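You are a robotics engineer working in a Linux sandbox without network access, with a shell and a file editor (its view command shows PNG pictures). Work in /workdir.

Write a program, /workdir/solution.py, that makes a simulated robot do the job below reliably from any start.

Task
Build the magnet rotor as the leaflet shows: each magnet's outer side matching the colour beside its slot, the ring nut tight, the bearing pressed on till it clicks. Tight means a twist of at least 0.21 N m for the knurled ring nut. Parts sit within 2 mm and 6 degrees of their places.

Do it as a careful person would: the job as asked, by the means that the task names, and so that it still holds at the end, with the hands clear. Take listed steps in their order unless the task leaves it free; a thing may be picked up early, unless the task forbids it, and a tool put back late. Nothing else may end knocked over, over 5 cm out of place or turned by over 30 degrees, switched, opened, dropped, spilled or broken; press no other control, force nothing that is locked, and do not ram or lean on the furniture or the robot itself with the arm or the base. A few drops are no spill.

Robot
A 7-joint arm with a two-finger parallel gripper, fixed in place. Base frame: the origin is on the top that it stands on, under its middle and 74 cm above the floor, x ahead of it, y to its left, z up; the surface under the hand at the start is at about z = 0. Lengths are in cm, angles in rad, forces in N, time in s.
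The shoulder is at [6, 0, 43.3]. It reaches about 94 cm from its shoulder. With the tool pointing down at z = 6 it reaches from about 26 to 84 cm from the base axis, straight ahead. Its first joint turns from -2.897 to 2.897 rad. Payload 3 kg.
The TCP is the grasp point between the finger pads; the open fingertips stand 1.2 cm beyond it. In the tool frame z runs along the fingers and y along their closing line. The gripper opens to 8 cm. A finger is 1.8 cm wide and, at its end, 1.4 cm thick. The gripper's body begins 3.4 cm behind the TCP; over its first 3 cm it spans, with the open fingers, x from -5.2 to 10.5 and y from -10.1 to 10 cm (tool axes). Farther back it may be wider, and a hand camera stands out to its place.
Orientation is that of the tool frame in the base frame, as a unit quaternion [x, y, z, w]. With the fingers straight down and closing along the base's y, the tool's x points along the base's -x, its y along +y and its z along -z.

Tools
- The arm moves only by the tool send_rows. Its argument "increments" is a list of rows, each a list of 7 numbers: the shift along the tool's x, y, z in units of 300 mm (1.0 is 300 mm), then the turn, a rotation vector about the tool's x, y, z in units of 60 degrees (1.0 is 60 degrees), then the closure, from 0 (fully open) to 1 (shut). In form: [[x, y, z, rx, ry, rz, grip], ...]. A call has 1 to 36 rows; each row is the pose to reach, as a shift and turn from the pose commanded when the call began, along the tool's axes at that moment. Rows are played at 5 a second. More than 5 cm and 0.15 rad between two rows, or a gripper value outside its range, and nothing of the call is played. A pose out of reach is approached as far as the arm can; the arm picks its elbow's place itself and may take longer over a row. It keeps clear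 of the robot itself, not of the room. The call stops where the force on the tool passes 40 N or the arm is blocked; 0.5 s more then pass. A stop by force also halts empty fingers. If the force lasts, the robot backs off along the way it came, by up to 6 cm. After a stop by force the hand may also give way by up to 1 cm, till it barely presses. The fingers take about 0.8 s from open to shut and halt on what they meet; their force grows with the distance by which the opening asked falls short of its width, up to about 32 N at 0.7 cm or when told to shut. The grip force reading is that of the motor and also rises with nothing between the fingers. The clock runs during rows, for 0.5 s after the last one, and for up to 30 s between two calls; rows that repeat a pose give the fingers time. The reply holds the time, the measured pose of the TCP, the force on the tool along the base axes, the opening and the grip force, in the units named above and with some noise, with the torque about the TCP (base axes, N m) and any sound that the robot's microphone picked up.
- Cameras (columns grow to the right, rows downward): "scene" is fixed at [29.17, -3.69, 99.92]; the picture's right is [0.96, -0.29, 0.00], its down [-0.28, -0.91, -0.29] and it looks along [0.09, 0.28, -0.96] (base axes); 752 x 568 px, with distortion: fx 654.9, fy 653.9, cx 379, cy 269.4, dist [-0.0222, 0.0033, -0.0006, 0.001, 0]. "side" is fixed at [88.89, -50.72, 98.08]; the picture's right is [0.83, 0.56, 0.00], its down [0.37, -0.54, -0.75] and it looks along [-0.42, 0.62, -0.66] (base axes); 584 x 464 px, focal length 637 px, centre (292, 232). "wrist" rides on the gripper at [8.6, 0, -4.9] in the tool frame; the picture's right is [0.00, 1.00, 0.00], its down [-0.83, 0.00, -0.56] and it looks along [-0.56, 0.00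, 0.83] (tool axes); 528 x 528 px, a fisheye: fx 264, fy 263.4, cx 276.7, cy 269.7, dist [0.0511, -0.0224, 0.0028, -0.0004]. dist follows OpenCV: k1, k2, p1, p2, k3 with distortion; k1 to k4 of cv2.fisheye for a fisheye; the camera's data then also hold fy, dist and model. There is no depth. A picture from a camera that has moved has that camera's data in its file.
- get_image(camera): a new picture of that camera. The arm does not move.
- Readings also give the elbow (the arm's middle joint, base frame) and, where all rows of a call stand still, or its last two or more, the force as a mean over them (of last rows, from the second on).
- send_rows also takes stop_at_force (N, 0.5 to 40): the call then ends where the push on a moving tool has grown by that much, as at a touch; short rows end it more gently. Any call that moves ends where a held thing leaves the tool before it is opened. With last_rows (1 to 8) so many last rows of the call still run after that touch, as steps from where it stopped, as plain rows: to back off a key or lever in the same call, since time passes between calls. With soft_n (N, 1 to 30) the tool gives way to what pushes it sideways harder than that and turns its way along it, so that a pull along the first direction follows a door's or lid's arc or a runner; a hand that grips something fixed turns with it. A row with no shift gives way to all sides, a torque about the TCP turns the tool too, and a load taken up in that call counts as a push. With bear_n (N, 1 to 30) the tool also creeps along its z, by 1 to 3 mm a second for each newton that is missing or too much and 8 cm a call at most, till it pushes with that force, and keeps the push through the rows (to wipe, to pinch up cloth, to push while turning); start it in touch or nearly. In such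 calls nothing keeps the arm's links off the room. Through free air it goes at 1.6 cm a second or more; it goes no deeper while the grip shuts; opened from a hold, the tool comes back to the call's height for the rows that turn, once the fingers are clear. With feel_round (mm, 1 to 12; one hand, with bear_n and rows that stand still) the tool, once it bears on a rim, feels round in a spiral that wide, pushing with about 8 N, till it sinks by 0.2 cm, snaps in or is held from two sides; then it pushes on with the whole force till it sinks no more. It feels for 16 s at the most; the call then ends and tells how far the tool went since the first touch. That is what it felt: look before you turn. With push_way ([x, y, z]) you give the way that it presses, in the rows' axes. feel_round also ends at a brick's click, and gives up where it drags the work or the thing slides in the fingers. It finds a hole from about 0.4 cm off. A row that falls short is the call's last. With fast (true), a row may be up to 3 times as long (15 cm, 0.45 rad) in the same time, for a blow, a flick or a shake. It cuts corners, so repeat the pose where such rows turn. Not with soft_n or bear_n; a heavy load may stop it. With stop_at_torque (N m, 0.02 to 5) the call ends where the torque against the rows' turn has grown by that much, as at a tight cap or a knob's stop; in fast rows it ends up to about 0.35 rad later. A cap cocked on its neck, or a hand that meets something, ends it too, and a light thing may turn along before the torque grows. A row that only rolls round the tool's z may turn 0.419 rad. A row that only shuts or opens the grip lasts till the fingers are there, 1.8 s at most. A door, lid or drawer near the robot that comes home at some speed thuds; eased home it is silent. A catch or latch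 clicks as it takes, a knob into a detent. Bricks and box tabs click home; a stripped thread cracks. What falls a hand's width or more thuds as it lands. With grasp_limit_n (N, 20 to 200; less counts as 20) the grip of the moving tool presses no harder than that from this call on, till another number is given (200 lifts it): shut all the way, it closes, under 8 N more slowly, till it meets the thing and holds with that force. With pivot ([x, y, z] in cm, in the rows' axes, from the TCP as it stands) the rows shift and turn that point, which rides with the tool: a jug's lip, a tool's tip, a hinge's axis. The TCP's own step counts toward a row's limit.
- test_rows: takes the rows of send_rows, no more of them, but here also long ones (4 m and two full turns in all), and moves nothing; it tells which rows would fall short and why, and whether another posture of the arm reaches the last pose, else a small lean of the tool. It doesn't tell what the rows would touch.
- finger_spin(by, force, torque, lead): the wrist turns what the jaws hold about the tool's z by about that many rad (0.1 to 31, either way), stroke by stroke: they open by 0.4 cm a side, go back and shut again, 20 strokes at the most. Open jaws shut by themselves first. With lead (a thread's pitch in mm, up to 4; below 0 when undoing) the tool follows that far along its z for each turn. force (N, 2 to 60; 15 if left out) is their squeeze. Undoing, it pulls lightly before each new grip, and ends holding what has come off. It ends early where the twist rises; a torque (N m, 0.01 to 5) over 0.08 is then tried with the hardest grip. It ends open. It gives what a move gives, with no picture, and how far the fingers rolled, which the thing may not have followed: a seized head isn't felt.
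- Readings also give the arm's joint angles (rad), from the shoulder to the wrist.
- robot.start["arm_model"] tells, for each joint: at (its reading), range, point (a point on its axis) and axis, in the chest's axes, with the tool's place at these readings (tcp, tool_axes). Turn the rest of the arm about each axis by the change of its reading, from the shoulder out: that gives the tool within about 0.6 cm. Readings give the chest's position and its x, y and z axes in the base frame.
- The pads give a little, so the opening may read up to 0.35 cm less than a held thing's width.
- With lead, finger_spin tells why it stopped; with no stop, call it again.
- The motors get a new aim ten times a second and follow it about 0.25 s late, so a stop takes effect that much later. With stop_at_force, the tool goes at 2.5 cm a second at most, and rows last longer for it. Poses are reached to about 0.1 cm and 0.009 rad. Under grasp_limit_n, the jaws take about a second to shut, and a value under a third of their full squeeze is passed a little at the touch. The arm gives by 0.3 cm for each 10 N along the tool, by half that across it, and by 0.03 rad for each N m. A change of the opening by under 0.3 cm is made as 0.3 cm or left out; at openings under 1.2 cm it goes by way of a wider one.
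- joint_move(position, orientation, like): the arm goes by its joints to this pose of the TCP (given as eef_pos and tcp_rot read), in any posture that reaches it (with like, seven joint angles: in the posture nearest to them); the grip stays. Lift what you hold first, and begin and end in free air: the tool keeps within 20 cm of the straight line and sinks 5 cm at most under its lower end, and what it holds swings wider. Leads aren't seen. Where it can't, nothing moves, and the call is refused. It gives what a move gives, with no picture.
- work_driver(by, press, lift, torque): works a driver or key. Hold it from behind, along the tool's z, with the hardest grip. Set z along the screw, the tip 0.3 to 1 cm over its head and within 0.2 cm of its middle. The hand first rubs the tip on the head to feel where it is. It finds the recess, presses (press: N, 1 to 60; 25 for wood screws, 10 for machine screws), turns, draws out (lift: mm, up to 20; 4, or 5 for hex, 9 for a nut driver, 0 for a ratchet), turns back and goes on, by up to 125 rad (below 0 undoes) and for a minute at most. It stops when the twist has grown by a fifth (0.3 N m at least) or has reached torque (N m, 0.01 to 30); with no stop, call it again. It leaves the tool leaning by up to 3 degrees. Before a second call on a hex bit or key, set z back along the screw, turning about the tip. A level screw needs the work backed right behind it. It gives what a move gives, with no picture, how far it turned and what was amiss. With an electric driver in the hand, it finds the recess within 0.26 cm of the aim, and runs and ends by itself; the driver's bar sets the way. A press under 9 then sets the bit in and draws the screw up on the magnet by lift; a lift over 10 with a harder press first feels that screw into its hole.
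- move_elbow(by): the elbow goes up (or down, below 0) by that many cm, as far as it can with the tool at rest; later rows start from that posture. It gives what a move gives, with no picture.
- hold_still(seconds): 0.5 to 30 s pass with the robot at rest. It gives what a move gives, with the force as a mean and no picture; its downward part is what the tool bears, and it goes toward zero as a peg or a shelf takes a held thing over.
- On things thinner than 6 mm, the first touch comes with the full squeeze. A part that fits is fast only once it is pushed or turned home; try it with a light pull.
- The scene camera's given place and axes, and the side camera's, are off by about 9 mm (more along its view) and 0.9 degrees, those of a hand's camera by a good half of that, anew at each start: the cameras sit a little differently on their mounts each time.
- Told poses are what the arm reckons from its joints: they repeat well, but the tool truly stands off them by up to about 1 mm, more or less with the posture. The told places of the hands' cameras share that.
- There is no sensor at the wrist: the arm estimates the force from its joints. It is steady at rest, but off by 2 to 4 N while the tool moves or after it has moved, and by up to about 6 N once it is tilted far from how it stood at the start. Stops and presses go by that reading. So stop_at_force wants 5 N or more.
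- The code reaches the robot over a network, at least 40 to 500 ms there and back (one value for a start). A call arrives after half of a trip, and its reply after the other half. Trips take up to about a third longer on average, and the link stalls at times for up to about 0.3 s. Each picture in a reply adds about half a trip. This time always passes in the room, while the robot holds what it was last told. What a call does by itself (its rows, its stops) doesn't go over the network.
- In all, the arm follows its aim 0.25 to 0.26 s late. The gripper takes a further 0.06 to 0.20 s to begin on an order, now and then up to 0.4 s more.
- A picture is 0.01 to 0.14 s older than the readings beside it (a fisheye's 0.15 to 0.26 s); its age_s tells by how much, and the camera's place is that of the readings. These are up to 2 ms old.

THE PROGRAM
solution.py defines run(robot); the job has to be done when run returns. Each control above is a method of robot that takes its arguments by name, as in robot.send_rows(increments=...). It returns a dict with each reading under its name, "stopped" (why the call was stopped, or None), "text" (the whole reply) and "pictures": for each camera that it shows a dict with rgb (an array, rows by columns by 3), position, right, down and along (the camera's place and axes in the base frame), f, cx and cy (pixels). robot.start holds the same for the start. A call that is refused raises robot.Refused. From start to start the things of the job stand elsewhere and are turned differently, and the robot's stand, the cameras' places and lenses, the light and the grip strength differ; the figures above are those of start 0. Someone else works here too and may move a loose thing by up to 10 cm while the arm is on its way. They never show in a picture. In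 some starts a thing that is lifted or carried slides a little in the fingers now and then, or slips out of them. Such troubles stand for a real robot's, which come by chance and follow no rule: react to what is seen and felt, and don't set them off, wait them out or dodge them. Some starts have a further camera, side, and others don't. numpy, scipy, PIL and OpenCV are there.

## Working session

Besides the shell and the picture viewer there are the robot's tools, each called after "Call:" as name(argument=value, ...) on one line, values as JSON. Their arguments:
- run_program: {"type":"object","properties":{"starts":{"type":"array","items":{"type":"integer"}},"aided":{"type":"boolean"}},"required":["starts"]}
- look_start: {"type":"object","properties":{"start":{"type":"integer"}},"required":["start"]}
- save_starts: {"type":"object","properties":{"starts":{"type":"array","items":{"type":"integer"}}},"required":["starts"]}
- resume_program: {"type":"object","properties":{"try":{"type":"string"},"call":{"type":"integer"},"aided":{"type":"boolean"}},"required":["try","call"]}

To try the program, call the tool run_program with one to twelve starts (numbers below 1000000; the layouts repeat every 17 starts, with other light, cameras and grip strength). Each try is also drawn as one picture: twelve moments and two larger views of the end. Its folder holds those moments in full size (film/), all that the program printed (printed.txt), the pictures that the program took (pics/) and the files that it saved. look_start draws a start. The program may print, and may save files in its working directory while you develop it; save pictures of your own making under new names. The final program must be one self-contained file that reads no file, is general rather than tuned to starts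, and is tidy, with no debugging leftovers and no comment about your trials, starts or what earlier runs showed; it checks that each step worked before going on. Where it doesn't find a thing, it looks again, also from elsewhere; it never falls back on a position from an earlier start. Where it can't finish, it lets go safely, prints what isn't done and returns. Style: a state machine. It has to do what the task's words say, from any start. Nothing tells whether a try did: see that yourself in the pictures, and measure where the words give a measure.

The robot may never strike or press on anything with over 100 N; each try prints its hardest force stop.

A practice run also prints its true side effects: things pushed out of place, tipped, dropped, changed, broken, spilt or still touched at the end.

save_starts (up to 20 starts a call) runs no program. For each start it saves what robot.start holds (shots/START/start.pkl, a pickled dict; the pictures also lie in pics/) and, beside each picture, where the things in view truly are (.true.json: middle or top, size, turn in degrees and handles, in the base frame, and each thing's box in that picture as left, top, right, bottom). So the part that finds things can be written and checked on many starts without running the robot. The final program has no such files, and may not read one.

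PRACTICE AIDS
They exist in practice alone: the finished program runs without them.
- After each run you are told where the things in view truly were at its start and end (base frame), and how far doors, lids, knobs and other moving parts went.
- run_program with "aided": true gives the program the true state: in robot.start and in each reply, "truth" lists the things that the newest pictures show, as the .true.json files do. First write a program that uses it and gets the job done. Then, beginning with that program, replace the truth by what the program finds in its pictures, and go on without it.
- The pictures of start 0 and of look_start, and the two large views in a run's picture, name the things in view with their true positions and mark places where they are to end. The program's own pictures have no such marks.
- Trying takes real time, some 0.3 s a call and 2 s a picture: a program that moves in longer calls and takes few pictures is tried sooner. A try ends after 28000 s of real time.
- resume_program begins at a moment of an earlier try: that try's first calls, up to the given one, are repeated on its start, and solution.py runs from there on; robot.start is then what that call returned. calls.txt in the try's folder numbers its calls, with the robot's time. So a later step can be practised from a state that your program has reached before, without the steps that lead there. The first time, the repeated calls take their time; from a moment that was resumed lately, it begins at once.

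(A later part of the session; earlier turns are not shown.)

```bash
cd /workdir; sed -n 165,232p src/b_things.py; sed -n 1,32p src/c_arm.py
```

```text
    patches=[(STEEL, ring(1.5, 2.2, 4)[::2]), (~STEEL, ring(2.9, 3.3, 4)), (~BLACK, ring(1.8, 2.4, 4))],
    other_patches=[(GLINT, ring(0.7, 0.7, 6.8)), (GLINT, ring(0.55, 0.7, 7.6)), (GLINT, ring(0.55, 0.55, 9.3)),
                   (GLINT, ring(0.3, 0.45, 10.86)), (~GLINT, ring(1.6, 2.2, 10)),
                   (~(BLACK | BLUE | BRASS | BEIGE), ring(1.5, 2.3, 4))])
CORE = Part(
    "core", grip=3.0, width=5.8, heights=(12.2, 5.2, 5.2), reversible=False, period=TAU / 3,
    fallen=Fallen(~TABLE, wheel_holds(5.8, 3.0), [0, 0.25, 0.45, 1.6, 1.75]),
    solids=[cylinder(5.8, 0, 3)],
    marks=[circle(0.78, 3), repeated(rectangle(0.29, 0.84, 3), [SLOT_RADIUS, 0, 0], 6),
           repeated(rectangle(0.23, 0.67, 3), [2.65, 0, 0], 6)],
    patches=[(RED, core_paint(1)), (BLUE, core_paint(-1)), (~BLUE, ring(1, 1.6, 3))])
MAGNET = Part(
    "magnet", grip=3.2, width=1.6, heights=(8.2, 5.2, 5.2), period=TAU,
    fallen=Fallen(RED | BLUE, [Hold(*way, spine(0.4, 2.5, 0.17, 0.5)) for way in enumerate((0.5, 1.6, 3.0))], [0]),
    solids=[block(0.46, 1.58, 0.02, 2.9)],
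    marks=[shifted(rectangle(1.46, 0.81, 0), Pose(1.46 * UP, turn([0, TAU / 4, 0])))],
    patches=[(RED, magnet_paint(1)), (BLUE, magnet_paint(-1))])
PLATE = Part(
    "plate", grip=1.35, width=5.7, heights=(12.2, 8.2, 8.2),
    fallen=Fallen(BRASS, wheel_holds(5.7, 0.8), [0, 0.3, 0.6]),
    solids=[cylinder(5.66, 0, 0.8)], marks=[circle(0.78, 0.8)],
    patches=[(BRASS, ring(1.1, 2.6, 0.8)), (~BRASS, ring(3.2, 3.7, 0.8))])
NUT = Part(
    "ring nut", grip=1.45, width=2.8, heights=(12.2, 9.6, 9.0), reversible=False,
    fallen=Fallen(BLACK, wheel_holds(2.8, 1.2), [0, 0.3, 0.6, 0.8, 1.57]),
    solids=[cylinder(2.72, 0, 1.2)], marks=[circle(0.6, 0), circle(0.6, 1.2)],
    patches=[(BLACK, ring(0.15, 1.2, 1.2)), (~BLACK, ring(2, 2.3, 0.6))])
BEARING = Part(
    "bearing", grip=1.35, width=2.6, heights=(12.2, 10.7, 10.6),
    fallen=Fallen(~TABLE, wheel_holds(2.6, 0.8), [0, 0.3]),
    solids=[cylinder(2.6, 0, 0.8)], marks=[circle(0.7, 0.8, 0.08), circle(1.06, 0.8, 0.08)],
    patches=[(ORANGE, ring(0.8, 0.95, 0.8)), (~ORANGE, ring(1.4, 1.85, 0.8)), (~RED, ring(1.4, 1.85, 0.8))])
ORDER = [SHAFT, CORE, *[MAGNET] * 6, PLATE, NUT, BEARING]

FIXTURE = Kind(
    "fixture", [block(7, 7, 0, 0.6), cylinder(4.8, 0.6, 3)], [repeated(circle(0.4, 0.65, 0.06), [2.7, 2.7, 0], 4)],
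    [(BLUE, ring(0.9, 2.2, 3)), (BLACK, frame(2.7, 2.7, 0.6, 0.6)), (TABLE, frame(4.2, 4.2, 0.8, 0))], TAU / 4)
RACK = Kind("rack", [block(20.9, 3, 0, 1.4)], period=TAU / 2,
            patches=[(BEIGE, frame(9.9, 0.95, 0.3, 1.4)), (~BEIGE, frame(11, 2.1, 0.5, 1.4))])
STAND = Kind("stand", [block(6.4, 4, 0, 0.6), cylinder(2.8, 0.6, 2.6)], period=TAU / 2,
             patches=[(BEIGE, frame(2.2, 1.2, 0.6, 0.6)), (~BEIGE, frame(3.7, 2.5, 0.5, 0.6))])
LEAFLET = Kind("leaflet", [box(-21, 21, 0, 29.7, -0.2, 0)])
LEAFLET_FOOT = Kind(
    "leaflet", [box(-21, 21, 0, 0.1, 0, 0.1)], period=TAU,
    patches=[(TABLE, lattice(np.arange(-21, 21, 0.3), [-1.0, -1.7], 0)),
             (~PAPER, leaflet_row(1.5, (-23.5, -21.5), (21.5, 23.5))),
             *((PAPER, leaflet_row(height, (-20.5, 20.5))) for height in (0.9, 3, 9, 16))])
WALL = Kind("wall", [box(-75, 75, -3, 55, -0.2, 0)])
PLATFORM = Thing(Kind("platform", [box(-19, 14.8, -12.6, 21.6, 6.6, 10.25)]), upright([0, 0, 0]))

FINGERTIP = 1.2
PALM = box(-2.2, 2.2, -10.2, 10.2, -11.5, -3.4)
WRIST = [box(-5.3, -2.2, -1.9, 1.9, -8.5, -4.4), box(7, 11.2, -1.7, 1.7, -8.8, -4.7), cylinder(10.5, -27, -10),
         box(2.2, 7.5, -0.7, 0.7, -10.4, -6.8), box(-2.5, 5, -10, 10, -15.5, -11)]
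PADS = box(-0.9, 0.9, -9, 9, -0.9, FINGERTIP)
HAND_CORNERS = [[11.2, 0, -4.7], [-5.3, 0, -4.4]]  # what comes lowest when the tool leans


def tip_drop(lean):
    """How far the fingertips reach below the TCP at this lean."""
    return FINGERTIP * np.cos(lean) + 0.9 * abs(np.sin(lean))


def hand(pose, gap, rest=WRIST):
    """The gripper at this opening, with the rest of the hand."""
    fingers = [box(-0.95, 0.95, side * gap / 2, side * (gap / 2 + thickness), z_from, z_to) for side in (-1, 1)
               for thickness, z_from, z_to in ((1.45, -0.6, FINGERTIP), (2.0, -1.6, -0.6), (2.7, -3.4, -1.6))]
    return Thing(Kind("hand", [PALM, *fingers, *rest]), pose)


# ---------------------------------------------------------------- the arm

class Kinematics:
    """The arm's joints, from the model that the robot gives."""

    FAMILIES = ([0.0, 0.5, 0.0, 2.3, 0.0, 0.4, 0.0],  # elbow up, to the left, to the right
                [1.3, 1.0, -1.0, 2.5, 1.7, 0.8, -1.1],
                [-1.3, 1.0, 1.0, 2.5, -1.7, 0.8, 1.1])

    def __init__(self, start):
        model, chest = start["arm_model"], np.array(start["chest position"])
        self.zero = np.array(model["at"])
        self.low, self.high = np.array(model["range"]).T + [[0.04], [-0.04]]
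        self.low[5] = max(self.low[5], -0.3)  # beyond this the hand comes too near the forearm
        self.middle = (self.low + self.high) / 2
        self.points = np.array(model["point"]) + chest
        self.axes = np.array(model["axis"]) / np.linalg.norm(model["axis"], axis=1)[:, None]
        self.tool = Pose(np.array(model["tcp"]) + chest, np.array(model["tool_axes"]).T)
        self.skew = np.array([np.cross(np.eye(3), axis) for axis in self.axes])
        self.shoulder = self.points[0]

    def forward(self, joints):
        """The tool's pose, and a point on each joint's axis and its direction."""
        angle = (joints - self.zero)[:, None, None]
        turns = np.eye(3) + np.sin(angle) * self.skew + (1 - np.cos(angle)) * (self.skew @ self.skew)
        R, shift, points, axes = np.eye(3), np.zeros(3), np.empty((7, 3)), np.empty((7, 3))
        for k in range(7):
            points[k], axes[k] = R @ self.points[k] + shift, R @ self.axes[k]
            R = R @ turns[k]
            shift = points[k] - R @ self.points[k]
```

```bash
cd /workdir; cat src/h_job.py
```

```text
# ---------------------------------------------------------------- the job

class Job:
    """The state machine: each state does one step, checks it, and gives the state to go on with."""

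    PATIENCE = 14  # how many setbacks one part may give
    TWISTS = (0.3, 0.3, 0.3, 0.26, 0.26, 0.23, 0.215)  # N m, asked in turn, as the pads may slip first; tight is 0.21

    def __init__(self, robot):
        self.arm, self.bench = Arm(robot), Bench()
        self.planner = Planner(self.arm, self.bench)
        self.scout = Scout(robot, self.arm, self.bench, self.planner)
        self.surveyed = self.missing = self.threaded = False
        self.done = 0  # how many parts are checked to be home
        self.setbacks = self.tries = 0  # with this part, and to mount it in this grip
        self.tightenings = self.slips = 0  # how often the nut has come tight, and how often it has not
        self.doubts = set()
        self.plan = self.descent = None
        self.last_place, self.last_axis = None, UP  # of a part that is missing

    @property
    def kind(self):
        return ORDER[self.done]

    def run(self):
        state = self.survey
        while state:
            try:
                state = state()
            except Trouble as trouble:
                print(f"{state.__name__}: {trouble}")
                state = self.retry()

    def retry(self):
        self.setbacks += 1
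        self.planner.whim = 0.15 * min(self.setbacks - 1, 4)
        return self.recover if self.setbacks <= self.PATIENCE else self.give_up

    def lose(self, part):
        self.bench.replace(part)
        self.missing, self.last_place, self.last_axis = True, part.centre * [1, 1, 0], part.axis

    def survey(self):
        self.scout.survey()
        self.surveyed, self.last_place = True, self.bench.fixed[FIXTURE].pose.p
        return self.choose

    def choose(self):
        """Picks the next part and the way to take it; one that can't be mounted as it lies is set down anew first."""
        parts = sorted((part for part in self.bench.loose if part.kind is self.kind), key=lambda part: part.stands)
        if self.missing or not parts:
            return self.search
        standing = [part for part in parts if part.stands]
        self.plan = self.planner.pick(standing, self.bench.seats(self.kind)) or self.planner.rescue(parts[0])
        if not self.plan:
            self.lose(parts[0])
            raise Trouble(f"the hand can't get at the {self.kind.name}")
        return self.approach

    def search(self):
        """Looks for the part. The nut's faces look alike, so it is taken to lie the way up that it did last."""
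        self.missing = False
        part = self.scout.search(self.kind, self.last_place)
        if not part:
            self.setbacks += 3
            raise Trouble(f"the {self.kind.name} is not to be found")
        if part.kind is NUT and part.axis @ (self.last_axis + UP / 2) < 0:
            part = part.reversed()
        self.bench.loose.append(part)
        return self.choose

    def approach(self):
        """Comes down over the part, and makes sure on the way that it is still there."""
        arm, planned, route = self.arm, self.plan.part, self.plan.route
        arm.travel(route, self.bench.obstacles(), self.plan.gap)
        part, views = planned, []
        for pose in route.way[:2]:
            arm.reach(pose)
            view = self.scout.look()
            if not view.shows(part.centre[None], self.bench.things(part))[0]:
                continue
            views.append(view)
            seen = self.scout.follow(part, views)
            if not seen or flat_distance(seen.centre, planned.centre) > 0.5:
                self.lose(seen or part)
                raise Trouble(f"the {part.kind.name} is not where it was")
            part = seen
        shift = part.pose * planned.pose.inverse()
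        self.plan = self.plan._replace(part=part, route=route._replace(way=[shift * pose for pose in route.way]))
        return self.grasp

    def grasp(self):
        arm, plan, grip = self.arm, self.plan, self.plan.route.way[-1]
        arm.place_exactly(grip.raised(Planner.HOVER - 1.5), within=0.05)
        if arm.touch(grip, 8, 0.4) and arm.pose.p[2] > grip.p[2] + 0.25:
            self.lose(plan.part)
            raise Trouble(f"the fingers met something at the {self.kind.name}")
        arm.place_exactly(grip, within=0.05)
        arm.send([arm.aim] * 7, 0.0)
        if not arm.grips(plan.width):
            arm.set_gap(plan.gap)
            self.lose(plan.part)
            raise Trouble(f"the fingers did not close on the {self.kind.name}")
        self.bench.replace(plan.part)
        arm.take(plan.load.at(grip * plan.load.pose), plan.width)
        self.tries = 0
        arm.move(arm.aim.raised(2.0), step=0.6)
        return self.set_down if plan.rest else self.carry

    def bring(self, route):
        """Carries the part to the second pose of a route; gives the view there, and whether the part has shown."""
        arm, scout = self.arm, self.scout
        arm.travel(route, self.bench.obstacles())
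        seen = scout.follow_load(scout.look())
        arm.reach(route.way[1])
        view = scout.look()
        if not arm.grips(arm.width):
            raise Trouble(f"the {self.kind.name} has left the fingers")
        return view, seen if self.kind is MAGNET else scout.follow_load(view)  # the core's paint is like a magnet's

    def set_down(self):
        self.put_down(self.plan.rest)
        return self.retry()

    def put_down(self, rest):
        """Puts the held part on a free spot, tilted like rest, and draws the hand back."""
        arm, planner = self.arm, self.planner
        hanging = arm.load.at(tool_pose([0, 0, 0], 0) * arm.load.pose)
        route = (planner.put(arm.load, arm.width, rest, fall=0.2) or planner.put(arm.load, arm.width, *arm.held())
                 or planner.put(arm.load, arm.width, hanging, fall=3.0))
        if not route:
            raise Trouble(f"there is no place to set the {self.kind.name} down")
        target = route.way[-1] * arm.load.pose
        self.bring(route)
        goal = target * arm.load.pose.inverse()
        goal = goal.raised(planner.lift(goal))
        while arm.room([goal], arm.width, self.bench.obstacles()) < 0 and goal.p[2] < route.way[-1].p[2] + 2:
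            goal = goal.raised(0.1)
        arm.place_exactly(goal.raised(1.5), within=0.05)
        arm.touch(goal.raised(0.06), 8, 0.15)
        arm.set_gap(arm.width + 0.8)
        self.lose(*arm.held())
        arm.load = None
        arm.move(arm.aim.raised(Planner.HOVER), step=0.6, slack=ANYHOW)

    def carry(self):
        """Brings the part over its seat, and measures both in one picture."""
        arm, bench, kind = self.arm, self.bench, self.kind
        self.tries += 1
        route = self.planner.place(arm.load, bench.seats(kind))
        if not route:
            raise Trouble(f"the {kind.name} can't be brought to its seat")
        view, seen = self.bring(route)
        if not seen:
            raise Trouble(f"the {kind.name} is not in the fingers as it was taken")
        self.scout.follow_base(kind, [view])
        self.plan = self.plan._replace(part=bench.seated(*arm.held()))
        self.descent = self.planner.descent(arm.load, self.plan.part.pose, bench.obstacles())
        return self.mount

    def mount(self):
        """Lowers the part onto the rotor, and lets go once it is guided."""
        arm, part, (hover, low, *_) = self.arm, self.plan.part, self.descent
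        rim = hover.p[2] - 1.5
        if part.kind is SHAFT:
            self.key_in(low, rim)
        else:
            self.slide_on(low, rim)
        if arm.pose.p[2] > rim - 1.0 or not arm.grips(arm.width):
            raise Trouble(f"the {part.kind.name} does not go on")
        arm.load = None
        self.bench.rotor.append(part)
        arm.set_gap(part.kind.width + 0.8)
        return self.inspect

    def slide_on(self, low, rim):
        """Goes down; where the part meets the rim, it pushes on from where that has led it, or else hops aside."""
        arm, hop = self.arm, 0.11 if self.kind is MAGNET else 0.16
        for forward, aside in ((0, 0), (-1, 0), (1, 0), (0, 1), (0, -1), (-2, 0), (2, 0)):
            goal = low.moved(hop * (forward * heading(low.yaw) + aside * heading(low.yaw + TAU / 4)))
            arm.place_exactly(goal.at_height(rim + 0.5))
            if arm.touch(goal, 8) and arm.pose.p[2] > rim - 0.5:
                arm.touch(Pose(arm.pose.at_height(goal.p[2]).p, goal.R), 8)
            if self.kind is not MAGNET and arm.pose.p[2] > rim - 0.5:
                arm.bear_down(10, feel_round=3)
            if arm.pose.p[2] < rim - 0.5:
                break
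            arm.move(arm.aim.at_height(rim + 0.5), step=0.5)
        if low.p[2] + 0.5 < arm.pose.p[2] < rim - 0.5:
            arm.bear_down(6, feel_round=2)

    def key_in(self, low, rim):
        """Turns the shaft on the fixture, the way that the nut will, until its flats drop into the pocket."""
        arm, aside = self.arm, 0.08 * (self.tries > 1) * heading(2.4 * self.tries)
        low, axis = low.moved(aside), self.plan.part.pose.p + aside
        arm.place_exactly(low.at_height(rim + 0.5))
        arm.touch(low, 8)
        for angles in np.split(np.linspace(0, KEY_SEARCH, 109)[1:], 12):
            if arm.pose.p[2] < rim - 0.4:
                break
            arm.bear_down(6, [low.turned(angle * UP, axis).at_height(arm.aim.p[2]) for angle in angles])
        for force in (6, 6, 10):
            if arm.pose.p[2] > low.p[2] + 0.15:
                arm.bear_down(force)

    def inspect(self):
        """Looks whether the last part is on the rotor, and how far down."""
        scout, kind = self.scout, self.kind
        views = self.views_of(self.bench.rotor[-1])
        scout.follow_base(kind, views)
        height = scout.height_on_rotor(self.bench.rotor[-1], views)
        if height is None:
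            if kind is not MAGNET or scout.slot_is_empty(views):
                self.lose(self.bench.rotor[-1])
            raise Trouble(f"the {kind.name} does not show on the rotor")
        if kind is SHAFT and height > kind.seat + 0.8:
            self.bench.loose.append(Thing(SHAFT, self.bench.rotor.pop().pose.at_height(height)))
            raise Trouble("the shaft is not in its pocket")
        if kind is NUT and self.tightenings < (1 if height < kind.seat + 0.12 else 2):
            self.threaded |= height > kind.seat + 0.12
            return self.tighten if self.threaded else self.try_thread
        if kind is BEARING or height > kind.seat + (0.45 if kind is MAGNET else 0.25):
            return self.press
        return self.accept

    def views_of(self, part):
        """A slanted and a steep view of a mounted part."""
        arm = self.arm
        if flat_distance(arm.aim.p, part.pose.p) > 2.0 or arm.aim.p[2] > LOW - 1:
            self.go_over(part, LOW - 3, part.kind.width + 0.8)
        arm.move(arm.aim.at_height(max(14.0, part.pose.p[2] + part.kind.height + 3.5)), step=1.5, rest=1, slack=ROUGHLY)
        slanted, above = self.scout.look(), arm.aim.at_height(LOW + 0.5)
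        arm.move(above, slack=ANYHOW)
        for back in (above.moved(-distance * heading(above.yaw)) for distance in (6.0, 3.0)):
            if (arm.kinematics.follow(along([above, back]), arm.joints) is not None
                    and arm.room([back], arm.gap, self.bench.obstacles()) > 1.5):
                arm.move(back, rest=1, slack=ANYHOW)
                break
        return [slanted, self.scout.look()]

    def go_over(self, part, height, gap):
        """Brings the upright tool over a mounted part, to just above this height; gives the pose at the height."""
        yaws = part.pose.yaw + (np.array([0, np.pi]) if part.kind is MAGNET else np.arange(12) * TAU / 12)
        place = part.pose.p if part.kind is MAGNET else self.bench.seats(NUT)[0].p
        route = self.planner.over(part, upright(place).at_height(height).p, gap, yaws)
        if not route:
            raise Trouble(f"the hand can't get at the {part.kind.name}")
        self.arm.travel(route, self.bench.obstacles(), gap)
        self.arm.move(route.way[1])
        return route.way[2].at_height(height)

    def spin(self, twists):
        """Turns the nut, asking for each of these twists in turn; tells whether the twist has risen to one."""
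        arm = self.arm
        grip = self.go_over(self.bench.rotor[-1], NUT.rest + NUT.grip, NUT.width + 1.4)
        arm.place_exactly(grip.raised(2.0))
        if arm.touch(grip, 8) and arm.pose.p[2] > grip.p[2] + 0.25:
            raise Trouble("the fingers met something at the ring nut")
        for twist in twists:
            stopped = arm.call("finger_spin", by=25, force=15, torque=twist, lead=1.0) or ""
            arm.gap_asked = max(arm.gap, NUT.width + 1.0)
            slipped_at = re.search(r"at about (\d+\.\d+) N m", stopped)
            if "rose to the torque" in stopped or (slipped_at and float(slipped_at[1]) > self.TWISTS[-1]):
                return True
            if arm.gap < NUT.width + 0.5:
                arm.set_gap(arm.gap_asked)
            arm.place_exactly(tool_pose(grip.raised(-0.3).p, arm.aim.yaw), within=0.05)
        return False

    def try_thread(self):
        """A nut that is down before it was turned, and then spins freely, is upside down and has to come off."""
        self.threaded = self.spin(self.TWISTS[-1:] * 3)
        if not self.threaded:
            self.bench.loose.append(self.bench.rotor.pop().reversed())
            raise Trouble("the ring nut's thread does not take")
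        return self.tighten

    def tighten(self):
        """Screws the nut down until the twist has risen."""
        if not self.spin(self.TWISTS):
            self.slips += 1
            if self.slips < 2:
                raise Trouble("the ring nut did not come tight")
            self.doubts.add("the pads slip on the ring nut before it is felt to be tight")
        self.tightenings += 1
        return self.inspect

    def press(self):
        """Pushes the part home with the fingertips; the bearing till it clicks."""
        arm, part, kind = self.arm, self.bench.rotor[-1], self.kind
        home = kind.seat + kind.height + FINGERTIP
        gap = {MAGNET: 0.0, BEARING: 1.45}.get(kind, 2.2)
        goal = self.go_over(part, max(home, SHAFT.seat + SHAFT.height + FINGERTIP - 1.0), gap)
        arm.place_exactly(arm.aim)
        arm.touch(goal.at_height(home - 0.3), 8)
        for force in (12, 18, 24, 30, 30) if kind is BEARING else (10,):
            arm.bear_down(force, [goal.at_height(arm.aim.p[2])] * 8)
            if self.clicked:
                break
        reached = arm.pose.p[2]
        arm.move(arm.aim.raised(1.5), step=0.5)
        if reached > home + 0.2 or (kind is BEARING and not self.clicked):
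            raise Trouble(f"the {kind.name} does not go home")
        return self.accept

    @property
    def clicked(self):
        return any(word in sound for sound in self.arm.sounds for word in ("snap", "click"))

    def accept(self):
        bench = self.bench
        if self.kind is CORE:  # the slots that point along the arm's reach leave it the least choice: they go first
            core = bench.rotor[-1].pose
            outward = bearing_of(core.p - self.arm.kinematics.shoulder)
            bench.slots = sorted(range(6), key=lambda slot: -abs(np.cos(core.yaw + slot * TAU / 6 - outward)))
        elif self.kind is MAGNET:
            bench.slots.pop(0)
        self.done += 1
        self.setbacks = self.planner.whim = 0
        self.arm.sounds.clear()
        return self.choose if self.done < len(ORDER) else self.finish

    def back_off(self):
        """Draws the hand back; a part that has left it is looked for on the rotor, if it was over its seat."""
        arm = self.arm
        arm.aim = arm.pose
        if arm.load and not arm.grips(arm.width):
            (part,), arm.load = arm.held(), None
            if flat_distance(part.pose.p, self.bench.seated(part).pose.p) < 1.0:
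                self.bench.rotor.append(self.bench.seated(part))
            else:
                self.lose(part)
        arm.leave()

    def recover(self):
        """Takes the job up where the hand and the bench now stand."""
        self.back_off()
        if not self.surveyed:
            return self.survey
        if self.done == len(ORDER):
            return self.finish
        if not self.arm.load:
            return self.inspect if len(self.bench.rotor) > self.done else self.choose
        if self.tries >= 3 and self.kind is not SHAFT:
            self.plan = self.plan._replace(rest=Thing(self.kind, upright([0, 0, 0])))
        return self.set_down if self.plan.rest else self.carry

    def finish(self):
        self.arm.leave()
        self.arm.move(self.arm.aim.at_height(max(self.arm.aim.p[2], LOW + 6)), slack=ANYHOW)
        print("Not sure to be done: " + "; ".join(self.doubts) if self.doubts else "The rotor is built.")

    def give_up(self):
        print("Not done:", ", ".join(kind.name for kind in ORDER[self.done:]))
        try:
            self.back_off()
            if self.arm.load:
                self.put_down(*self.arm.held())
                self.arm.leave()
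        except Trouble as trouble:
            print(f"The hand could not be cleared: {trouble}")


def run(robot):
    Job(robot).run()
```

```bash
cd /workdir; cat src/f_bench.py
```

```text
# ---------------------------------------------------------------- the bench and the ways over it

KEY_SEARCH = -3.6  # how far the shaft may have to be turned until its flats find the pocket

# How a part is taken: load is the part in the tool frame, width is its width between the fingers and gap their opening
# before. rest is None for a part that goes to its seat, and else the part, tilted as it is to be set down.
Plan = namedtuple("Plan", "cost part load width gap route rest")


class Bench:
    """Where everything is, as last seen."""

    def __init__(self):
        self.fixed = {PLATFORM.kind: PLATFORM}
        self.loose = []  # the parts that wait for their turn
        self.rotor = []  # the parts that are mounted, in their order
        self.slots = []  # the numbers of the core's slots that are still empty
        self.bare = []  # places with nothing but table round them

    def things(self, *but):
        return [thing for thing in [*self.fixed.values(), *self.loose, *self.rotor]
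                if not any(thing is other for other in but)]

    def obstacles(self, *but):
        return surface_of(self.things(*but))

    def replace(self, old, new=None):
        for parts in (self.loose, self.rotor):
            parts[:] = [new if part is old else part for part in parts if new or part is not old]
        if old.kind in self.fixed:
            self.fixed[old.kind] = new

    def wall(self):
        """Where the bench's back panel may begin: it runs along the rack, and behind the leaflet."""
        leaflet = self.fixed[LEAFLET].pose
        line_up = upright(leaflet.p, leaflet.yaw + wrap(self.fixed[RACK].pose.yaw - leaflet.yaw, RACK.period))
        depth = (line_up.inverse() * leaflet).apply(LEAFLET.rims)[:, 1].max()
        return Thing(WALL, line_up * Pose(np.array([0, depth + 2, 0]), turn([TAU / 4, 0, 0])))

    def base_of(self, kind):
        """The thing that a part goes into or onto."""
        return self.fixed[FIXTURE] if kind is SHAFT else self.rotor[1 if kind is MAGNET else 0]

    def seats(self, kind):
        """The poses in which a part may end."""
        base = self.base_of(kind).pose
        if kind is MAGNET:  # the even slots have red beside them, and a magnet's red side is its +x
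            slot = self.slots[0]
            return [upright(base.p, base.yaw + slot * TAU / 6) * upright([SLOT_RADIUS, 0, 0], slot * np.pi)]
        place = base.p if kind is SHAFT else base.apply(SHAFT.height * UP)
        count = 6 if kind is CORE else 12
        return [upright(place, self.fixed[FIXTURE].pose.yaw + k * TAU / count).at_height(kind.seat)
                for k in range(count)]

    def seated(self, part):
        """The part on that seat for which it has to turn least."""
        return part.at(min(self.seats(part.kind), key=lambda seat: abs(wrap(seat.yaw - part.pose.yaw))))

    def free_spots(self, kind):
        """Places to set a part down: on the table, and for a magnet also between the pockets of the rack."""
        obstacles, spots = self.obstacles(), []
        scored = [(min(np.linalg.norm(obstacles[:, :2] - spot[:2], axis=1).min(), 12)
                   - 0.3 * abs(np.linalg.norm(spot) - 54), spot) for spot in self.bare]
        for _, spot in sorted(scored, key=lambda option: -option[0]):
            if len(spots) < 3 and all(flat_distance(spot, other) > 10 for other in spots):
                spots.append(spot)
        ledges = self.fixed[RACK].pose.apply(lattice([-6.4, -3.2, 0, 3.2, 6.4], 0, RACK.height))
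        return spots + list(ledges) * (kind is MAGNET)


class Planner:
    """Chooses grips and ways that the arm can reach and that keep the hand clear of everything."""

    LEANS = (0.0, 0.2, -0.2, 0.35, -0.35, 0.5, -0.5, -0.65, -0.8)
    LEAN_RANGE = (-1.15, 0.75)
    HOVER = 4.0

    def __init__(self, arm, bench):
        self.arm, self.bench = arm, bench
        self.chance, self.whim = np.random.default_rng(0), 0.0  # with a whim above 0, a retry goes another way

    def cheapest(self, ways, gap, obstacles, leeway, load=None, least=0.08):
        """Of several lists of poses, the route through the one that suits the arm best; None if none does.

        A way costs more as the hand has less room than the leeway, and as the camera turns away from the robot.
        """
        options, best = [], None
        for way in ways:
            room = self.arm.room(along(way, 3.0), gap, obstacles)
            swivel = wrap(way[0].yaw - bearing_of(self.arm.kinematics.shoulder - way[0].p))
            if room > least:
                cost = 1.5 * max(0.0, 1 - room / leeway) ** 2 + 0.05 * abs(swivel)
                options.append((cost + self.whim * self.chance.random(), way))
        for cost, way in sorted(options, key=lambda option: option[0]):
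            if best and cost >= best.cost:
                break
            route = self.arm.route(way, gap, obstacles, load)
            if route and (best is None or cost + route.cost < best.cost):
                best = route._replace(cost=cost + route.cost)
        return best

    def view(self, place, height, swivel=0.0, aside=0.0):
        """The route to a pose that looks down on a place; swivel turns the camera away from the robot's side."""
        shoulder, obstacles = self.arm.kinematics.shoulder * [1, 1, 0], self.bench.obstacles()
        outward = bearing_of(place - shoulder)
        yaw = outward + np.pi + swivel
        over = shoulder + np.clip(flat_distance(place, shoulder), 30, 66) * heading(outward)
        for z in np.arange(height, max(height, LOW) + 1, 2.5):
            pose = tool_pose(over + aside * heading(yaw) + z * UP, yaw)
            if self.arm.room(along([pose.at_height(max(z, LOW)), pose]), 8.0, obstacles) > 2.5:
                return self.arm.route([pose], 8.0, obstacles)
        return None

    def grips(self, part, lean):
        """The tool's poses round a standing part at this lean, where the table leaves room for the hand."""
        place = part.pose.p + max(part.kind.grip, tip_drop(lean) + 0.15) * UP
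        count = 2 if part.kind is MAGNET else 24
        poses = [tool_pose(place, part.pose.yaw + k * TAU / count, lean) for k in range(count)]
        return [pose for pose in poses if pose.apply(HAND_CORNERS)[:, 2].min() > 0.8]

    def pick(self, parts, seats):
        """The best way to take one of these standing parts so that it can be put on one of the seats."""
        best = None
        for lean, part in product(self.LEANS, parts):
            if best and 1.2 * abs(lean) >= best.cost:
                break
            gap, obstacles = min(8.0, part.kind.width + 1.4), self.bench.obstacles(part)
            ways = [[grip.raised(self.HOVER), grip] for grip in self.grips(part, lean)]
            for group in ([way] for way in ways) if part.kind is MAGNET else [ways]:
                route = self.cheapest(group, gap, obstacles, 1.0 if part.kind is MAGNET else 1.8)
                load = route and part.at(route.way[-1].inverse() * part.pose)
                onward = route and self.place(load, seats, part)
                cost = 1.2 * abs(lean) + route.cost + 0.5 * onward.cost if onward else np.inf
                if cost < (best.cost if best else np.inf):
                    best = Plan(cost, part, load, part.kind.width, gap, route, None)
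        return best

    def descent(self, load, seat, obstacles):
        """The tool's poses with a held part over its seat, and as far down as the hand has room."""
        kind = load.kind
        hover, low = (seat.at_height(z) * load.pose.inverse() for z in (kind.entry + 1.5, kind.rest))
        while self.arm.room([low], kind.width + 0.8, obstacles) < 0.2 and low.p[2] < hover.p[2] - 2.7:
            low = low.raised(0.15)
        turns = np.linspace(0, KEY_SEARCH, 5)[1:] if kind is SHAFT else []
        return [hover, low, *(low.turned(angle * UP, seat.p) for angle in turns)]

    def place(self, load, seats, *but):
        """The route that brings a held part down to one of its seats."""
        obstacles = self.bench.obstacles(*but)
        ways = [self.descent(load, seat, obstacles) for seat in seats]
        return self.cheapest(ways, load.kind.width + 0.8, obstacles, 0.3, load)

    def over(self, part, place, gap, yaws):
        """The route that brings the upright tool down to a place at a mounted part."""
        ways = [[tool_pose(place + height * UP, yaw) for height in (3.0, 0.5)] for yaw in yaws]
        return self.cheapest(ways, gap, self.bench.obstacles(part), 0.3)

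    @staticmethod
    def lift(pose, ground=0.0):
        """How much higher the tool has to be to keep the hand off the table, and the fingertips off the ground."""
        tips = pose.p[2] - tip_drop(np.arccos(-pose.R[2, 2].clip(-1, 1)))
        return max(0.3 - pose.apply(HAND_CORNERS)[:, 2].min(), ground + 0.05 - tips, 0.0)

    def release(self, load, rest, spot, fall=0.0):
        """The tool's pose that has a held part on a spot, turned like rest; None where it would fall too far."""
        pose = rest.pose.moved(spot - [*rest.centre[:2], rest.lowest]) * load.pose.inverse()
        lift = self.lift(pose, spot[2])
        return pose.raised(lift) if lift <= fall else None

    def put(self, load, width, rest, *but, fall=0.0):
        """The route that sets a held part down on a free spot, tilted like rest."""
        poses = [self.release(load, rest.turned(k * TAU / 12 * UP), spot, fall)
                 for spot, k in product(self.bench.free_spots(load.kind), range(12))]
        ways = [[pose.raised(self.HOVER), pose] for pose in poses if pose]
        return self.cheapest(ways, width + 0.8, self.bench.obstacles(*but), 2.0, load)

    @staticmethod
    def closings(part, skews):
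        """The level lines to close along on a part that lies anyhow, with the hold and the part as the pads set it."""
        for hold in part.kind.fallen.holds:
            if hold.axis is not None:
                lines = product([part.pose.R[:, hold.axis]], skews)
            elif abs(part.axis[2]) > 0.99:
                lines = product(heading(np.arange(6) * TAU / 12), [0])
            else:
                lines = product([heading(bearing_of(part.axis) + TAU / 4)], skews)
            middle = part.pose.apply(hold.body.mean(axis=0))
            for (axis, skew), side in product(lines, (-1, 1)):
                level = heading(bearing_of(axis) + skew)
                if abs(axis[2]) < 0.6:
                    yield side * level, hold, part.at(part.pose.turned(turn_between(axis, level), middle))

    def bite(self, part, closing, lean, rest):
        """The tool's pose at this lean that best has a part between its pads, and how well, from 0 to 1."""
        across, (_, width, body), gripped = closing
        body, yaw = gripped.pose.apply(body), bearing_of(across) - TAU / 4
        lowest = tool_pose(body.mean(axis=0), yaw, lean).at_height(gripped.lowest + tip_drop(lean))
        places = upright(lowest.p, yaw).apply(lattice(np.arange(-1.5, 1.6, 0.25), 0, np.arange(0.1, 4.8, 0.2)))
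        places = places[places[:, 2] + (HAND_CORNERS @ lowest.R[2]).min() > 0.3]
        depths = -PADS.distance(((body - places[:, None]) @ lowest.R).reshape(-1, 3))
        covers = np.clip(depths / 0.3, 0, 1).reshape(-1, len(body)).mean(axis=1)
        others = [thing for thing in self.bench.things() if thing.kind is not part.kind]
        fingers = [(hand(lowest, min(8.0, width + play), []), surface_of([between]))
                   for play, between in ((2.4, part), (0.6, gripped))]
        ledge = RACK.height * UP * (part.kind is MAGNET)
        for k in np.argsort(-covers)[:np.count_nonzero(covers > 0.015)]:
            grip = Pose(places[k], lowest.R)
            tips = grip.apply(lattice([-0.9, 0.9], np.outer([-1, 1], width / 2 + np.array([0, 0.7, 1.4])), FINGERTIP))
            if (all(pair.at(grip).clearance(between) > 0.1 for pair, between in fingers)
                    and self.release(gripped.at(grip.inverse() * gripped.pose), rest, ledge)
                    and min(thing.clearance(tips) for thing in others) > 0.08):
                return grip, covers[k]
        return None, 0.0

    def rightings(self, part, tilt):
        """Grips from which a part can be turned to this tilt, or kept as it lies for None; each with a cost."""
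        for closing in self.closings(part, (0, 0.4, -0.4) if tilt is None else (0,)):
            across, hold, gripped = closing
            axis, setting = gripped.axis, np.linalg.norm(part.pose.angle_to(gripped.pose))
            slant = np.arctan2(np.cross(UP, axis) @ across, axis[2])
            if tilt is None:
                angles = [0.0]
            elif abs(axis @ across) < 0.5 and abs(slant) > tilt + 0.1:
                ends = (0, np.pi) if part.kind.reversible else (0,)
                angles = {round(wrap(end + side * tilt - slant), 3) for end in ends for side in (-1, 1)}
            else:
                continue
            for angle in angles:
                low, high = np.subtract(self.LEAN_RANGE, [min(angle, 0), max(angle, 0)])
                rest = gripped.turned(angle * across)
                for lean in np.linspace(low, high, 11) if low < high else []:
                    grip, cover = self.bite(part, closing, lean, rest)
                    if grip:
                        cost = 0.5 * (lean ** 2 + (lean + angle) ** 2) - 0.3 * np.log(cover) + setting
                        cost += self.whim * self.chance.random()
                        yield cost, grip, gripped.at(grip.inverse() * gripped.pose), hold.width, rest

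    def rescues(self, part, options, room):
        """The plans for those of the rightings that the arm can make, and that leave the hand this much room."""
        obstacles = self.bench.obstacles()
        for cost, grip, load, width, rest in options:
            for gap in np.minimum(8.0, width + np.array([1.4, 0.7, 2.4])):
                route = self.cheapest([[grip.raised(self.HOVER), grip]], gap, obstacles, 1.0, least=room)
                if route:
                    onward = self.put(load, width, rest, part)
                    if onward:
                        yield Plan(cost + route.cost + 0.5 * onward.cost, part, load, width, gap, route, rest)
                    break

    def rescue(self, part):
        """The best way to take a part that can't be mounted as it lies, and to set it down better; or None."""
        for room, tilt in product((0.25, 0.08), [*part.kind.fallen.tilts, None]):
            options = sorted(self.rightings(part, tilt), key=lambda option: option[0])
            plans = list(islice(self.rescues(part, options, room), 5))
            if plans:
                return min(plans, key=lambda plan: plan.cost)
        return None
```

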